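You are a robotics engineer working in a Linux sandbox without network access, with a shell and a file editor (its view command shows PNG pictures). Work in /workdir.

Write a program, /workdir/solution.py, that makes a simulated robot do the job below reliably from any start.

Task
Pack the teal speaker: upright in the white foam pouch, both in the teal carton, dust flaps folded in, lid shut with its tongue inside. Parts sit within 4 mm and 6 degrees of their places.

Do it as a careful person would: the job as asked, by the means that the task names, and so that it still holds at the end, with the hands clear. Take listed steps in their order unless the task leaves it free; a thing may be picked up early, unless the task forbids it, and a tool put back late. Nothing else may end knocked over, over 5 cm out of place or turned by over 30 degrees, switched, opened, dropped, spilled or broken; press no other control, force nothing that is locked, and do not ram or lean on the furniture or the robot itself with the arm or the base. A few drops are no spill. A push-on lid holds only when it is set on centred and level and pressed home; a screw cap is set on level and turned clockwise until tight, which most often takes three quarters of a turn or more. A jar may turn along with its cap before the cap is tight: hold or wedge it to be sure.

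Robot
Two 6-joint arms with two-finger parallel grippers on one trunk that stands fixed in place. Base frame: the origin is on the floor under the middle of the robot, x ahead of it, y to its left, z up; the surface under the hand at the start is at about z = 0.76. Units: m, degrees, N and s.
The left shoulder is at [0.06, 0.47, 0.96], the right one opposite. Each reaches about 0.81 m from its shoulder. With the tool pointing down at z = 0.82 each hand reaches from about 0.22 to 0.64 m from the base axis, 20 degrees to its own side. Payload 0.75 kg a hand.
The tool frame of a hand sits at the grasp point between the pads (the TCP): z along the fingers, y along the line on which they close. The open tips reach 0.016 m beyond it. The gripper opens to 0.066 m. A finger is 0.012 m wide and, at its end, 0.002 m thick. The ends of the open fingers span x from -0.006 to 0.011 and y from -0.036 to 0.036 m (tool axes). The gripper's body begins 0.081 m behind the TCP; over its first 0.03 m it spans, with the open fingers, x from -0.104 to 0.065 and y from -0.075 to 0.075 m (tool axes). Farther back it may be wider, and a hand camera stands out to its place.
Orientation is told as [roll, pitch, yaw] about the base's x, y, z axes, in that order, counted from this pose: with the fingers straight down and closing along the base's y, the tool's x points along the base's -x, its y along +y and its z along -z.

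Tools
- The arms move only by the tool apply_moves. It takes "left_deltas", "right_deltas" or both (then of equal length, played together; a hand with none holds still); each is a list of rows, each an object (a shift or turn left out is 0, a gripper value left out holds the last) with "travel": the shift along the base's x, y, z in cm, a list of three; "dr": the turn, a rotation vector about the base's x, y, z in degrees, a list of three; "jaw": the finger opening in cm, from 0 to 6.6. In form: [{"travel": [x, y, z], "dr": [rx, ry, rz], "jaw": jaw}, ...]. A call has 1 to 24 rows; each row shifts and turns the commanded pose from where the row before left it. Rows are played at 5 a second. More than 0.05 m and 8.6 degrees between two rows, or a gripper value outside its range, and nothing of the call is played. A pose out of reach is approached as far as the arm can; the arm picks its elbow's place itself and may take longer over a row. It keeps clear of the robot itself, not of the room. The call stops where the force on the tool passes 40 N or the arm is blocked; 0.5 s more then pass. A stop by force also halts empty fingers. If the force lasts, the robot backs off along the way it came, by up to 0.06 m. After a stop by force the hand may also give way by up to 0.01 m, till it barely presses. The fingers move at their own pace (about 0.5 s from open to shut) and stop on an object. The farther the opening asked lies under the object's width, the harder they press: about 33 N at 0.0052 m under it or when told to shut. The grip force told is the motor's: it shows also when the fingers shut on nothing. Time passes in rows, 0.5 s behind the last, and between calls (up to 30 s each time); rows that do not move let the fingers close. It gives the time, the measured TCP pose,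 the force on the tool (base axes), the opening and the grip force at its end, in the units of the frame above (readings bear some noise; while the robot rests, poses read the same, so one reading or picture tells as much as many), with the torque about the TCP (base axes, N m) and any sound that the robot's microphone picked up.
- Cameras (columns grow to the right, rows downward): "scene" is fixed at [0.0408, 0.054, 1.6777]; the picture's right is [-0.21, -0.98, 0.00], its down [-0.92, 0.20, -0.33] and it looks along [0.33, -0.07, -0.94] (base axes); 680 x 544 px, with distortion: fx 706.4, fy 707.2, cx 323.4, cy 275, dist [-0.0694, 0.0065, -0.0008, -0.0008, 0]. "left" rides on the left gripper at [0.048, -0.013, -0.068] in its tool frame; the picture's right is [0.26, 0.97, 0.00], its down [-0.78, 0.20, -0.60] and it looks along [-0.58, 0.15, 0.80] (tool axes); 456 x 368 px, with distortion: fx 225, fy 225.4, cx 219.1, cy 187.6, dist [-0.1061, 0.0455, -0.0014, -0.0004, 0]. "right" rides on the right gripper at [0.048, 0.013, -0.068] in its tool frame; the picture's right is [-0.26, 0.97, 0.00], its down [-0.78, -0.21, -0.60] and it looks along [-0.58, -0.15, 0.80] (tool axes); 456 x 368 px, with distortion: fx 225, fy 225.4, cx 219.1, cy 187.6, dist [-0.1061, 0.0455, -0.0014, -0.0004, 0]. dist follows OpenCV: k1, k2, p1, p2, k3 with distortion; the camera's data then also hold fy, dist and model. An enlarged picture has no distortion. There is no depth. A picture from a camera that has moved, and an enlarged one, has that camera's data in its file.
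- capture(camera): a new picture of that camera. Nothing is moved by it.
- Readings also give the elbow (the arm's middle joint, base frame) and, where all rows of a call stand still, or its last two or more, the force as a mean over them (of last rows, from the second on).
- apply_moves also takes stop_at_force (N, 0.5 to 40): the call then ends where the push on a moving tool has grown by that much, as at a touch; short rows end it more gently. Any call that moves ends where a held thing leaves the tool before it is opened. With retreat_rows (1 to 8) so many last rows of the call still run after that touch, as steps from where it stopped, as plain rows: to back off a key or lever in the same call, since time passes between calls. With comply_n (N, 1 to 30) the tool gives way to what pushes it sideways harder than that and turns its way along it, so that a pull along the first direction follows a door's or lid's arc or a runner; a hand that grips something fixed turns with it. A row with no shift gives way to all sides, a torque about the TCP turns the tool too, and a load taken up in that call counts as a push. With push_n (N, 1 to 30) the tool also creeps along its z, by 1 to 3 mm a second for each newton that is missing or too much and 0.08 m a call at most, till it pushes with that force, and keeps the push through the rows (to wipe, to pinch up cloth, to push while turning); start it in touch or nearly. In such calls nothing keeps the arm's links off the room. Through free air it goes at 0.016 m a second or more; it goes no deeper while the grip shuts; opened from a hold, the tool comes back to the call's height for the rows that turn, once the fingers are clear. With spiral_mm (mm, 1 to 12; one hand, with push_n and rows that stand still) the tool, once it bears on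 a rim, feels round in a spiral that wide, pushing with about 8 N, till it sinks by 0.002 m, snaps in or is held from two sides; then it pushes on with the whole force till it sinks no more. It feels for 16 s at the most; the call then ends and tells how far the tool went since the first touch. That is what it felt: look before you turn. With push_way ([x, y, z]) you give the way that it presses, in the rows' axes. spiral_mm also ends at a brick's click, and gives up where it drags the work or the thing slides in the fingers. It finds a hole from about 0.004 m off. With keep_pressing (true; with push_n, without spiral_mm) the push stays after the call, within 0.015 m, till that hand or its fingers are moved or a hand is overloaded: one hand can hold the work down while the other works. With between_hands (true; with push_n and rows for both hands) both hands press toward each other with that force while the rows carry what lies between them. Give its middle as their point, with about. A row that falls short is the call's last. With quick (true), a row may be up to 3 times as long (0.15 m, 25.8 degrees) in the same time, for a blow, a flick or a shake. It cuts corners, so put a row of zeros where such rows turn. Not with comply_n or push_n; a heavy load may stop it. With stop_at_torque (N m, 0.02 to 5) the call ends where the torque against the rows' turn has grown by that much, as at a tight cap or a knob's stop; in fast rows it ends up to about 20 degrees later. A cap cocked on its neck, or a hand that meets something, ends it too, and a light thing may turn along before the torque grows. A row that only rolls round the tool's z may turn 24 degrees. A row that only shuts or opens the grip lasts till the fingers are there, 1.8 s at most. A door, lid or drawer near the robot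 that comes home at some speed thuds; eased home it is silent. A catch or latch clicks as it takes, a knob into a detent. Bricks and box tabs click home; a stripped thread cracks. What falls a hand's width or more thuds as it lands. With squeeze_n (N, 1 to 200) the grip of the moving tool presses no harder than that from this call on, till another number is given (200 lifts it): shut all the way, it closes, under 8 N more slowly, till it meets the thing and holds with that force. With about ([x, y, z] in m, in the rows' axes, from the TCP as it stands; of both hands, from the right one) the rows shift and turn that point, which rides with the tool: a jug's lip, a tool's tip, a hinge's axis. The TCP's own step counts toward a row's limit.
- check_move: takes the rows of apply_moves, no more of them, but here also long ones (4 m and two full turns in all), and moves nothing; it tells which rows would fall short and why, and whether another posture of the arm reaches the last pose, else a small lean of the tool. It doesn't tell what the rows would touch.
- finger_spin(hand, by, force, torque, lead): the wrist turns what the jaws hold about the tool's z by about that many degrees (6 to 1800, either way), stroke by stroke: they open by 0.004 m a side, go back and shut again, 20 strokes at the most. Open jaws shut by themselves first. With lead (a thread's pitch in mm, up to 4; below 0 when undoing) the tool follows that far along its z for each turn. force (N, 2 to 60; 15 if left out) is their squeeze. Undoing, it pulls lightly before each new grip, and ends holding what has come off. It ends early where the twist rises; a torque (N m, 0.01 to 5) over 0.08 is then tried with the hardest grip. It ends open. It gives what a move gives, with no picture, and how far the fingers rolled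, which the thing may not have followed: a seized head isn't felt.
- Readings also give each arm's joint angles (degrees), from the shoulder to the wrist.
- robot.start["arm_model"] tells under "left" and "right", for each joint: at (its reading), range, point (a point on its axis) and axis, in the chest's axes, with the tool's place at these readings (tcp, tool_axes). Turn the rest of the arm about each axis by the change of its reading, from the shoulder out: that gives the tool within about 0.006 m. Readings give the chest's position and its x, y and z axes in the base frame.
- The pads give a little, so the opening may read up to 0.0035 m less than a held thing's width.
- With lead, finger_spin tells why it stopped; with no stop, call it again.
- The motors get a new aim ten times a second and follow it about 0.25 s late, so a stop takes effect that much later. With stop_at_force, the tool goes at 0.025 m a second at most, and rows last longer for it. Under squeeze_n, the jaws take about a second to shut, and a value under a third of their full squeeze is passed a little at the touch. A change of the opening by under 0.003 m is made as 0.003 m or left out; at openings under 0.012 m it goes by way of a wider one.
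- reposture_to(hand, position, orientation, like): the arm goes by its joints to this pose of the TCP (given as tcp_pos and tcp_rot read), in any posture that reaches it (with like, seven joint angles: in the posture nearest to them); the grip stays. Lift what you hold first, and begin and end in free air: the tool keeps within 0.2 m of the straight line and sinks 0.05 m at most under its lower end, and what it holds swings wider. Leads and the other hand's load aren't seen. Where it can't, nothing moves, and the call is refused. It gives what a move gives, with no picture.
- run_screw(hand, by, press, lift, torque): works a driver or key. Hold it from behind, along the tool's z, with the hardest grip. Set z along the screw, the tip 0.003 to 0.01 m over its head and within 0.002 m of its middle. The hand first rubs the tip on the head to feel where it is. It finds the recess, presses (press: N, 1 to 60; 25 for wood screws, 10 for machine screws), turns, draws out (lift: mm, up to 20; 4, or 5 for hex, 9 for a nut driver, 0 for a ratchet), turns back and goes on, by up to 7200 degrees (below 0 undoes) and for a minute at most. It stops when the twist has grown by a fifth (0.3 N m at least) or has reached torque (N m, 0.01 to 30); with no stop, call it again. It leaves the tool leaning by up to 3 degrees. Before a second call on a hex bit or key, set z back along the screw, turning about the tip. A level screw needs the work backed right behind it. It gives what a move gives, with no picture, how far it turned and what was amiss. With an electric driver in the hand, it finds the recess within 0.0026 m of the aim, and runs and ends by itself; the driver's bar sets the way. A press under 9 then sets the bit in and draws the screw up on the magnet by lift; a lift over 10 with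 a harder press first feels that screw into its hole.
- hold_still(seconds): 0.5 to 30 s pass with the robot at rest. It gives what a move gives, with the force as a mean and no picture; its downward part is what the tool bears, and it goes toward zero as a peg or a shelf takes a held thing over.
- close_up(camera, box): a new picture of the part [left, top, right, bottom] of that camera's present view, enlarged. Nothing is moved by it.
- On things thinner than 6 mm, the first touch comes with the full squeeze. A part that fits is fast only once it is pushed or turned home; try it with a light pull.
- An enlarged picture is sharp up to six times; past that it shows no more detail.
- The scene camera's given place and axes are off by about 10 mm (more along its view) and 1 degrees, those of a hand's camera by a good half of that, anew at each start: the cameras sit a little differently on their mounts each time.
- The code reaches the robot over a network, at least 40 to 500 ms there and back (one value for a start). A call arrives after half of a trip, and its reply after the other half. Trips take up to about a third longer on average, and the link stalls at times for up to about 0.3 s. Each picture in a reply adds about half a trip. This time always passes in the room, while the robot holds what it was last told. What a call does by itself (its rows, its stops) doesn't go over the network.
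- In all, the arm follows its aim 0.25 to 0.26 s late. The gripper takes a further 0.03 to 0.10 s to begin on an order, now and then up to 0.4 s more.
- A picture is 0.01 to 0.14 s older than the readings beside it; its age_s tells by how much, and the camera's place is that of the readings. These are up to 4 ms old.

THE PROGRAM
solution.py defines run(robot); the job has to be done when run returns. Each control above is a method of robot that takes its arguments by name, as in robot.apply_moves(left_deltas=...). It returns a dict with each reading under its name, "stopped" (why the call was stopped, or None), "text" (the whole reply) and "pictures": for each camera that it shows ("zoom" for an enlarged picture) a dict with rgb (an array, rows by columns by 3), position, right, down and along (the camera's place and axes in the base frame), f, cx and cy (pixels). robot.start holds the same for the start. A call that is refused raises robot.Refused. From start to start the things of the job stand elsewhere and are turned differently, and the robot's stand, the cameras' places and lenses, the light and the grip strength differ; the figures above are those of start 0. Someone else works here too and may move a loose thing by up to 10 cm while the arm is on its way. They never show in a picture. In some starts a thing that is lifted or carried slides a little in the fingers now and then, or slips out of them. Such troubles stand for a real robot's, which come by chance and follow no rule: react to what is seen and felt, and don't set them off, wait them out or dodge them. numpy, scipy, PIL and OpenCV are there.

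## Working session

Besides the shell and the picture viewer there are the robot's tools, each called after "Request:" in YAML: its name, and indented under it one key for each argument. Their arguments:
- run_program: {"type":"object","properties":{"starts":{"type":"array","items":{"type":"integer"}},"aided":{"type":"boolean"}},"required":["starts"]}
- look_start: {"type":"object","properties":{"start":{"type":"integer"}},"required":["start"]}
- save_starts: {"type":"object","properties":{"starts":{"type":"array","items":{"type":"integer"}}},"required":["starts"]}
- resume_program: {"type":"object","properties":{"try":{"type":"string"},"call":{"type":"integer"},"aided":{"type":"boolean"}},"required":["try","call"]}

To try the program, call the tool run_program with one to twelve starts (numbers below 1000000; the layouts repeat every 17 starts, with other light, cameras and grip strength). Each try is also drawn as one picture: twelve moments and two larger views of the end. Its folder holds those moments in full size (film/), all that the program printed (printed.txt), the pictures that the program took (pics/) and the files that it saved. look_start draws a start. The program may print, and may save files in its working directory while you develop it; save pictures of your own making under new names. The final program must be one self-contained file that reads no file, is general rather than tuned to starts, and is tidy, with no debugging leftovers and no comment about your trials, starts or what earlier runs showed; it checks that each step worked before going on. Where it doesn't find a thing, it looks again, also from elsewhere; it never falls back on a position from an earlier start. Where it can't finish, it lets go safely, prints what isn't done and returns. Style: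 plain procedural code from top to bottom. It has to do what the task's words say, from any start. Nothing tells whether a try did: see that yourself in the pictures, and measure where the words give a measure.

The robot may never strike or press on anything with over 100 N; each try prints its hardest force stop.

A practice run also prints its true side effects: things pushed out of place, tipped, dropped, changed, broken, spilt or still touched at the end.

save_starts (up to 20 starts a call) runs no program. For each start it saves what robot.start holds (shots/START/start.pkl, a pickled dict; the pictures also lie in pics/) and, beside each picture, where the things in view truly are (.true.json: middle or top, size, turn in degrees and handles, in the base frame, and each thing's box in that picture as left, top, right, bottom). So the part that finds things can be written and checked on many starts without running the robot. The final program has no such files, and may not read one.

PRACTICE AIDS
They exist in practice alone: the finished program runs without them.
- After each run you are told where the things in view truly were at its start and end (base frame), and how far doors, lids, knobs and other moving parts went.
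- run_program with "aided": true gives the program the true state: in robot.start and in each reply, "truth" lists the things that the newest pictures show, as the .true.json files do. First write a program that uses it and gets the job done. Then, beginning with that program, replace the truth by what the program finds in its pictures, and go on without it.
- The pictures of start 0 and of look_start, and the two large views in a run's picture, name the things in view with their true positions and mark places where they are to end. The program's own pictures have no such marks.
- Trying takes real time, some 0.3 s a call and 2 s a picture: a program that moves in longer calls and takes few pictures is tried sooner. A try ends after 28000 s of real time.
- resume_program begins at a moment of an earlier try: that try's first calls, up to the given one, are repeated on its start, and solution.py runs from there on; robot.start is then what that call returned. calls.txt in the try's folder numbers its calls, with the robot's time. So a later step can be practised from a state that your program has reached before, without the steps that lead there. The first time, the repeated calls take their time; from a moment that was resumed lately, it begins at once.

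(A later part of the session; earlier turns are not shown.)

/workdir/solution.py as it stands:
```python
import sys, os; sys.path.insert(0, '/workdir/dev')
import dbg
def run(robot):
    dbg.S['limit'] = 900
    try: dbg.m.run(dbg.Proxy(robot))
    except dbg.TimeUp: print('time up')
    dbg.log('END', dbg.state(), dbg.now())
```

```bash
cd /workdir && sed -n 1290,1680p main.py
```

```text
        P = best_of(fit(pic, pouch_mesh, T @ shift(x, places[0][1] / 2, SEAT), plain, others,
                        STANDING + FORM_SPREAD['pouch'], 0.003, rim) for x in (0, -0.003, 0.003))[0]
        places.insert(0, (inv(T) @ P)[:2, 3])
    things[container].update(contents=[moved(speaker_mesh(), inv(T) @ U), *wrap],
                             seats=np.diff(places, axis=0, prepend=0))
    return True


def is_seated(arm, things, name, container):
    """See whether a thing sits in its container; if so, it is a part of that from now on."""
    things[name]['pose'] = None
    if shows_speaker(arm, things, container):
        del things[name]
    return name not in things


# ---------------------------------------------------------------- shutting the carton
# The carton stands with its front towards the left arm. The right arm works from behind it.
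# Places in this part are in the carton's frame.

LAP = 0.012                      # how far a fingertip reaches past the free edge that it pushes
STROKE_GAP = 0.036
TUCK_LEAN = 28 * DEG             # the back of a finger then stands nearly upright
TUCK_LID = 21 * DEG              # the lid's angle while the tongue is bent in
TUCKED = np.array([0, 0.033, 0.1225])     # the fingertips' place that holds the tongue just inside the wall
BEFORE_LID = np.array([0, 0.065, 0.147])
CLEAR_LID, PRESSED_LID = 26 * DEG, -6 * DEG    # the pushing hand's places on the lid's arc
TONGUE_OUT = 14 * DEG            # a lid that stands higher has its tongue outside
UNFOLDED = 35                    # the tongue's angle in degrees, once its crease is opened


def tips_at(place, point, yaw=0, lean=0):
    """The hand's pose with its fingertips at a point, turned by yaw and leaned to the carton's front."""
    return place @ frame(rx(-lean) @ rz(yaw) @ DOWN, point) @ frame(p=-TIP)


def on_lid(radius, angle, over=0):
    return np.array([0, *LID_HINGE]) + rx(angle) @ [0, radius, over]


def follow(arm, poses, **options):
    """Pass through some poses, one to a row, while touching the carton."""
    poses = [within_reach(arm, H, TIP, 15 * DEG) for H in poses]
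    drive(arm, [joints_for(arm, H) for H in poses], touching=True, **options)


def approach(arm, things, H, away, jaw):
    """Go to the pose H by way of a pose that far away from it."""
    H = within_reach(arm, H, TIP, 15 * DEG)
    travel(arm, things, lifted(arm, shift(*away) @ H, 0), OVER_ALL + np.array([0, 0.03, 0.06]), jaw=jaw)
    move(arm, [H], step=0.02)
    settle(arm, H, TIP, within=0.0025, below=0.003)


def expect(carton, **angles):
    """Note the angles, in degrees, that the folds should have now."""
    folds = carton['form'].copy()
    for part, angle in angles.items():
        folds[{'flaps': list(FLAPS), 'lid': LID, 'tongue': TONGUE}[part]] = angle * DEG
    reshape(carton, folds)
    carton['touches'] += 1


def fold_flap(arm, things, part):
    """Get behind a dust flap with the inside of one finger, lift it over and press it down."""
    carton, end = things['carton'], (1, -1)[part]
    start = max(carton['form'][part] + 3 * DEG, np.pi / 2)
    way = [(FLAP_LENGTH * np.cos(a), FLAP_LENGTH * np.sin(a) - LAP - 0.01 * (a - np.pi / 2))
           for a in np.arange(start, np.pi / 2, -7.5 * DEG)]
    way += [(FLAP_LENGTH - LAP) * np.array([np.cos(a), np.sin(a)]) for a in np.r_[90:10:-7.5, 9, 5, 2, 0] * DEG]
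    way = [(way[0][0] - 0.008, way[0][1]), *way]
    poses = [tips_at(carton['pose'], [end * (FLAP_HINGE[0] - inward - STROKE_GAP / 2), -0.004, FLAP_HINGE[1] + up],
                     -np.pi / 2) for inward, up in way]
    approach(arm, things, poses[0], (0, 0, 0.04), STROKE_GAP)
    follow(arm, poses[1:], rest=3)
    move(arm, [lifted(arm, hand(arm), HEIGHT['carton'] + 0.04)], step=0.015)


def raise_lid(arm, things):
    """Pinch the tongue and swing the lid up by it.

    This also opens the tongue's crease, so that the tongue will press on the front wall and hold the lid.
    """
    carton = things['carton']
    poses = [tips_at(carton['pose'], on_lid(LID_LENGTH, angle), lean=20 * DEG) @ shift(z=-0.0035)
             for angle in np.linspace(carton['form'][LID], 85 * DEG, 15)]
    approach(arm, things, poses[0], -0.035 * poses[0][:3, 2], 0.026)
    set_jaw(arm, 0, squeeze_n=3)
    follow(arm, poses[1:], rest=9)
    set_jaw(arm, 0.05)
    expect(carton, lid=105, tongue=UNFOLDED)
    move(arm, [drawn_back(arm, 0.05)])


def pusher_pose(place, angle):
    return tips_at(place, on_lid(0.048, angle, 0.005), np.pi / 2, -60 * DEG)


def push_lid(arm, angle):
    """Take the shut fingers along the lid's arc to that angle."""
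    angles = np.linspace(arm['at'], angle, int(abs(arm['at'] - angle) / (4 * DEG)) + 2)[1:]
    follow(arm, [pusher_pose(arm['carton'], a) for a in angles])
    arm['at'] = angle


def get_behind_lid(arm, things):
    """Bring the pushing hand to the outside of the lid; it keeps its own measure of the carton."""
    carton = things['carton']
    pose, form = carton['pose'], carton['form']
    view_from_above(arm, things, 'carton', yaw_of(pose) + np.pi / 2, doubt=0.03)
    arm.update(carton=carton['pose'], at=max(form[LID] + 14 * DEG, 45 * DEG))
    approach(arm, things, pusher_pose(arm['carton'], arm['at']), (0, -0.06, 0.025), 0.0)
    carton['pose'] = pose
    reshape(carton, form)


def lower_lid(front, rear, things):
    """Hold both dust flaps down while the lid comes over them; sprung up, they would jam it."""
    def holding(y, rise):
        return tips_at(things['carton']['pose'], [0, y, 0.1205 + rise], -np.pi / 2, 60 * DEG)

    approach(front, things, holding(0.015, 0.032), (0, 0.085, 0.03), WIDE)
    move(front, [holding(0.015, 0)], step=0.012, touching=True)
    push_lid(rear, 46 * DEG)
    expect(things['carton'], flaps=5, lid=46)
    move(front, [holding(0.05, 0.008), holding(0.08, 0.012), holding(0.11, 0.05)], step=0.015)


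def tucking(things, point):
    return tips_at(things['carton']['pose'], point, lean=TUCK_LEAN)


def watch_lid(front, things, doubt=0.006):
    """Look from the tucking hand; returns the lid's angle and the fingertips' place."""
    _, T = look(front, things, 'carton', doubt, [0.01, 0.01, 0.003, 0.01, 0.01, 0.05], least=0.5)
    things['carton']['pose'] = hand(front) @ front['mount'] @ T
    return things['carton']['form'][LID], apply(inv(front['mount'] @ T), TIP)


def bend_tongue(front, rear, things, lid):
    """Bend the tongue in with the back of a finger; returns the lid's angle and the fingertips' place.

    The finger follows the arc of the tongue's edge, which would not slide on it.
    """
    for _ in range(3):
        if not -3.5 * DEG < lid - TUCK_LID < 1.5 * DEG:
            push_lid(rear, rear['at'] - np.clip(lid - TUCK_LID, -5 * DEG, 12 * DEG))
            lid = watch_lid(front, things)[0]
    arc = [on_lid(LID_LENGTH, TUCK_LID) + rx(TUCK_LID - bend) @ [0, TONGUE_LENGTH, 0] - [0, 0, under]
           for bend, under in np.linspace((25 * DEG, 0.006), (97.5 * DEG, 0.0038), 12)]
    move(front, [tucking(things, arc[0] + [0, 0.008, 0])], step=0.012)
    settle(front, tucking(things, arc[0] + [0, 0.008, 0]), TIP, within=0.0015, below=0.003)
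    watch_lid(front, things)
    follow(front, [tucking(things, point) for point in [arc[0] + [0, 0.004, 0], *arc]], rest=1)
    expect(things['carton'], tongue=100)
    return watch_lid(front, things)


def leave_tongue(front, things):
    move(front, [tucking(things, TUCKED + [0, 0.012, 0.002]), tucking(things, BEFORE_LID)], step=0.008)


def tuck_tongue(front, rear, things, lid):
    """Bend the tongue in and lower the lid till the tongue is behind the front wall.

    It is bent no farther and no longer than needed, as it must keep its spring to hold the lid.
    """
    for _ in range(3):
        lid, tips = bend_tongue(front, rear, things, lid)
        if tips[1] < TUCKED[1] + 0.0025:
            break
        leave_tongue(front, things)
        lid = watch_lid(front, things)[0]
    else:
        raise Trouble('the tongue does not bend in')
    for _ in range(3):
        miss = (TUCKED - tips) * [0, 1, 1]
        if miss[1] > -0.0009 and abs(miss[2]) < 0.004:
            break
        nudge(front, things['carton']['pose'][:3, :3] @ np.clip(miss, -0.002, 0.002))
        lid, tips = watch_lid(front, things)
    for most in (20 * DEG, 5 * DEG):
        push_lid(rear, rear['at'] - min(lid - 8 * DEG, most))
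        expect(things['carton'], lid=9)
        lid = watch_lid(front, things)[0]
        if lid < 11.5 * DEG:
            break
    leave_tongue(front, things)


def ease_off(arm):
    """Take the fingers off the lid very slowly; let go briskly, it would follow them up."""
    pressed = apply(hand(arm), TIP)[2]
    for _ in range(10):
        nudge(arm, np.array([0, 0, 0.0045]), rows=24, rest=0)
        if apply(hand(arm), TIP)[2] > pressed + 0.006:
            break
    arm['at'] = 10 * DEG


def shut_lid(front, rear, things):
    """Tuck the tongue in and press the lid home, till it stays shut.

    A lid that does not stay is let spring open and pressed down with the tongue outside, which opens
    the tongue's crease again for the next go.
    """
    carton = things['carton']
    push_lid(rear, CLEAR_LID)
    expect(carton, lid=min(CLEAR_LID, carton['form'][LID]) / DEG)
    travel(front, things, tucking(things, BEFORE_LID), (0.16, OVER_ALL), jaw=0.0, squeeze_n=10)
    lid = watch_lid(front, things, doubt=0.012)[0]
    if lid > 45 * DEG:
        raise Trouble('the lid does not come down')
    for ajar in (3.5 * DEG, 4 * DEG, 5 * DEG, 6 * DEG):
        if lid > TONGUE_OUT:
            tuck_tongue(front, rear, things, lid)
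        push_lid(rear, PRESSED_LID)
        ease_off(rear)
        push_lid(rear, CLEAR_LID)
        expect(carton, lid=0, tongue=88)
        front['robot'].hold_still(seconds=5)
        if watch_lid(front, things)[0] < ajar:
            return
        for angle in (PRESSED_LID, CLEAR_LID) * 2:
            push_lid(rear, angle)
        expect(carton, lid=22, tongue=23)
        lid = watch_lid(front, things)[0]
    raise Trouble('the lid does not stay shut')


def shut_carton(arms, things):
    """Make the folds that are still to be made, and look at the carton after each."""
    (front, rear), carton = arms, things['carton']
    view_from_above(front, things, 'carton', yaw_of(carton['pose']), doubt=0.03)
    for _ in range(3):
        flaps = [part for part in FLAPS if carton['form'][part] > 70 * DEG]
        if not flaps or carton['form'][LID] < 75 * DEG:
            break
        for part in flaps:
            fold_flap(front, things, part)
        expect(carton, flaps=42)
        view_from_above(front, things, 'carton', yaw_of(carton['pose']) + np.pi / 2)
    else:
        raise Trouble('the dust flaps do not stay folded')
    if carton['form'][LID] > 120 * DEG:
        raise_lid(front, things)
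        view_from_above(front, things, 'carton', yaw_of(carton['pose']))
        if carton['form'][LID] > 120 * DEG:
            raise Trouble('the lid was not raised')
    park(front)
    get_behind_lid(rear, things)
    if carton['form'][LID] > 58 * DEG:
        lower_lid(front, rear, things)
    shut_lid(front, rear, things)


# ---------------------------------------------------------------- the job

def distance(arm, thing):
    return norm((thing['pose'][:3, 3] - arm['shoulder'])[:2])


def nearest(arms, thing):
    return min((arm for arm in arms if not arm['held']), key=lambda arm: distance(arm, thing))


def make_ready(arms, arm, things):
    """Clear the way for an arm, and calibrate it if this is its first turn."""
    for other in arms:
        if other is not arm:
            park(other)
    if not arm['ready']:
        names = [name for name in things if name != 'speaker' and things[name]['pose'] is not None]
        get_ready(arm, things, min(names, key=lambda name: distance(arm, things[name]) - 0.15 * (name == 'pouch')))


def withdraw(arms):
    """Open the fingers that hold nothing, and park both hands; the carton is stood down where it is."""
    for arm in arms:
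        drive(arm, [], touching=True)
        if arm['held'] and arm['held']['name'] == 'carton':
            move(arm, [shift(z=TABLE - apply(hand(arm), lowest_point(arm))[2]) @ hand(arm)], step=0.01, touching=True)
            let_go(arm)
        if arm['held'] and arm['gap'] < 0.03:
            forget_load(arm)
        if arm['shut'] and not arm['held']:
            set_jaw(arm, min(arm['gap'] + 0.014, WIDE))
        park(arm)
        if not arm['held'] and arm['gap'] < 0.06:
            set_jaw(arm, WIDE, squeeze_n=200)


def empty_hands(arms, things, area):
    """Set down what a hand still holds, at a free place or else where it came from."""
    for arm in arms:
        if arm['held']:
            place = way_aside([arm], things, area, arm['held']['name'])[3]
            set_down(arm, things, arm['origin'] if place is None else place)


def survey(arms, things, bench, pic):
    """Lay out the work area; the first look of a hand shows the scene camera's error."""
    area, sighted = work_area(pic, things), things['pouch']['pose']
    make_ready(arms, nearest(arms, things['pouch']), things)
    error = (things['pouch']['pose'] - sighted)[:2, 3]
    for name in ('speaker', 'carton'):
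        things[name]['pose'] = shift(*error) @ things[name]['pose']
    bench.update(area=area + error, error=error)
    things['carton']['berth'] = frame(rz(5 * DEG), [max(0.35, bench['area'][0, 0] + 0.062), 0.135, TABLE])


def take_stock(robot, arms, things, bench):
    """Find every thing anew, also one that has dropped into its container, and free the hands."""
    withdraw(arms)
    pic = robot.capture(camera='scene')['pictures']['scene']
    view, first = shift(*bench['error']) @ camera_of(pic), dict(transfers(things)[:1])
    for name in ('carton', 'pouch', 'speaker'):
        thing = things.get(name)
        if thing is None or any(arm['held'] is thing for arm in arms):
            continue
        thing['touches'] += 1
        if name in first and bench['area'] is not None and things[first[name]]['pose'] is not None:
            arm, thing['pose'] = nearest(arms, things[first[name]]), None
            make_ready(arms, arm, things)
            if is_seated(arm, things, name, first[name]):
                continue
        pose = find_on_bench(pic, view, thing)
        thing['pose'] = find_by_hand(arms, thing) if pose is None else pose
        if name == 'pouch' and thing['contents']:
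            arm = nearest(arms, thing)
            make_ready(arms, arm, things)
            if not shows_speaker(arm, things, name):
                thing.update(contents=[], seats=thing['seats'][:0])
                things['speaker'] = new_thing('speaker')
    if bench['area'] is None:
        survey(arms, things, bench, pic)
    empty_hands(arms, things, bench['area'])


def carry(arms, things, name, arm, hold, goal):
    """Bring a thing into a container, which the hand first measures with its view free, or to a place."""
    make_ready(arms, arm, things)
    if isinstance(goal, str):
        place = best_way([(0, arm, hold)], obstacles({}), [things[goal]['pose'] @ flip for flip in FLIPS],
                         (HEIGHT[goal], HEIGHT[goal] / 3))[3]
        view_from_above(arm, things, goal, None if place is None else yaw_of(place @ inv(hold) @ frame(DOWN)), 0.03)
        pick(arm, things, name, hold)
        put_into(arm, things, goal)
    else:
        pick(arm, things, name, hold)
        set_down(arm, things, goal)


def pack(arms, things, area):
    """Put the speaker into the pouch and the pouch into the carton, and have that at its berth."""
    carton = things['carton']
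    if carton['contents'] and carton['form'][LID] < 120 * DEG:
        return
    for _ in range(18):
        step = centring_move(arms, things)
        if not step and not transfers(things) and at_berth(carton):
            return
        carry(arms, things, *(step or next_move(arms, things, area)))
    raise Trouble('the things were moved about to no end')


def run(robot):
    arms, things = [new_arm(robot, side) for side in ('left', 'right')], {name: new_thing(name) for name in BUILD}
    bench, shut = dict(area=None, error=np.zeros(2)), False
    for _ in range(8):
        try:
            take_stock(robot, arms, things, bench)
            pack(arms, things, bench['area'])
            for arm in arms[::-1]:
                make_ready(arms, arm, things)
            shut_carton(arms, things)
            shut = True
            break
        except (Trouble, robot.Refused) as trouble:
            print('Going on from a new look:', trouble)
    try:
        withdraw(arms)
        empty_hands(arms, things, bench['area'])
        withdraw(arms)
    except (Trouble, robot.Refused) as trouble:
        print('The hands are not clear:', trouble)
    undone = ['the %s is not in the %s' % pair for pair in transfers(things)] + ['the carton is not shut'] * (not shut)
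    for name, off in zip(('pouch', 'speaker'), norm(things['carton']['seats'], axis=1)):
        print('The %s was last seen %.1f mm from its place.' % (name, 1000 * off))
        undone += ['the %s is not within 4 mm of its place' % name] * int(off > 0.004)
    print('Not done: ' + ', '.join(undone) if undone else 'The speaker is packed and the carton is shut.')
```

```bash
cd /workdir && cp main.py dev/main_061.py && cp main.py solution.py && python -c "import ast;ast.parse(open('solution.py').read())" && awk 'length>120' solution.py | wc -l && python -m pyflakes solution.py 2>&1 | head
```

```text
0
python3.13: No module named pyflakes
```

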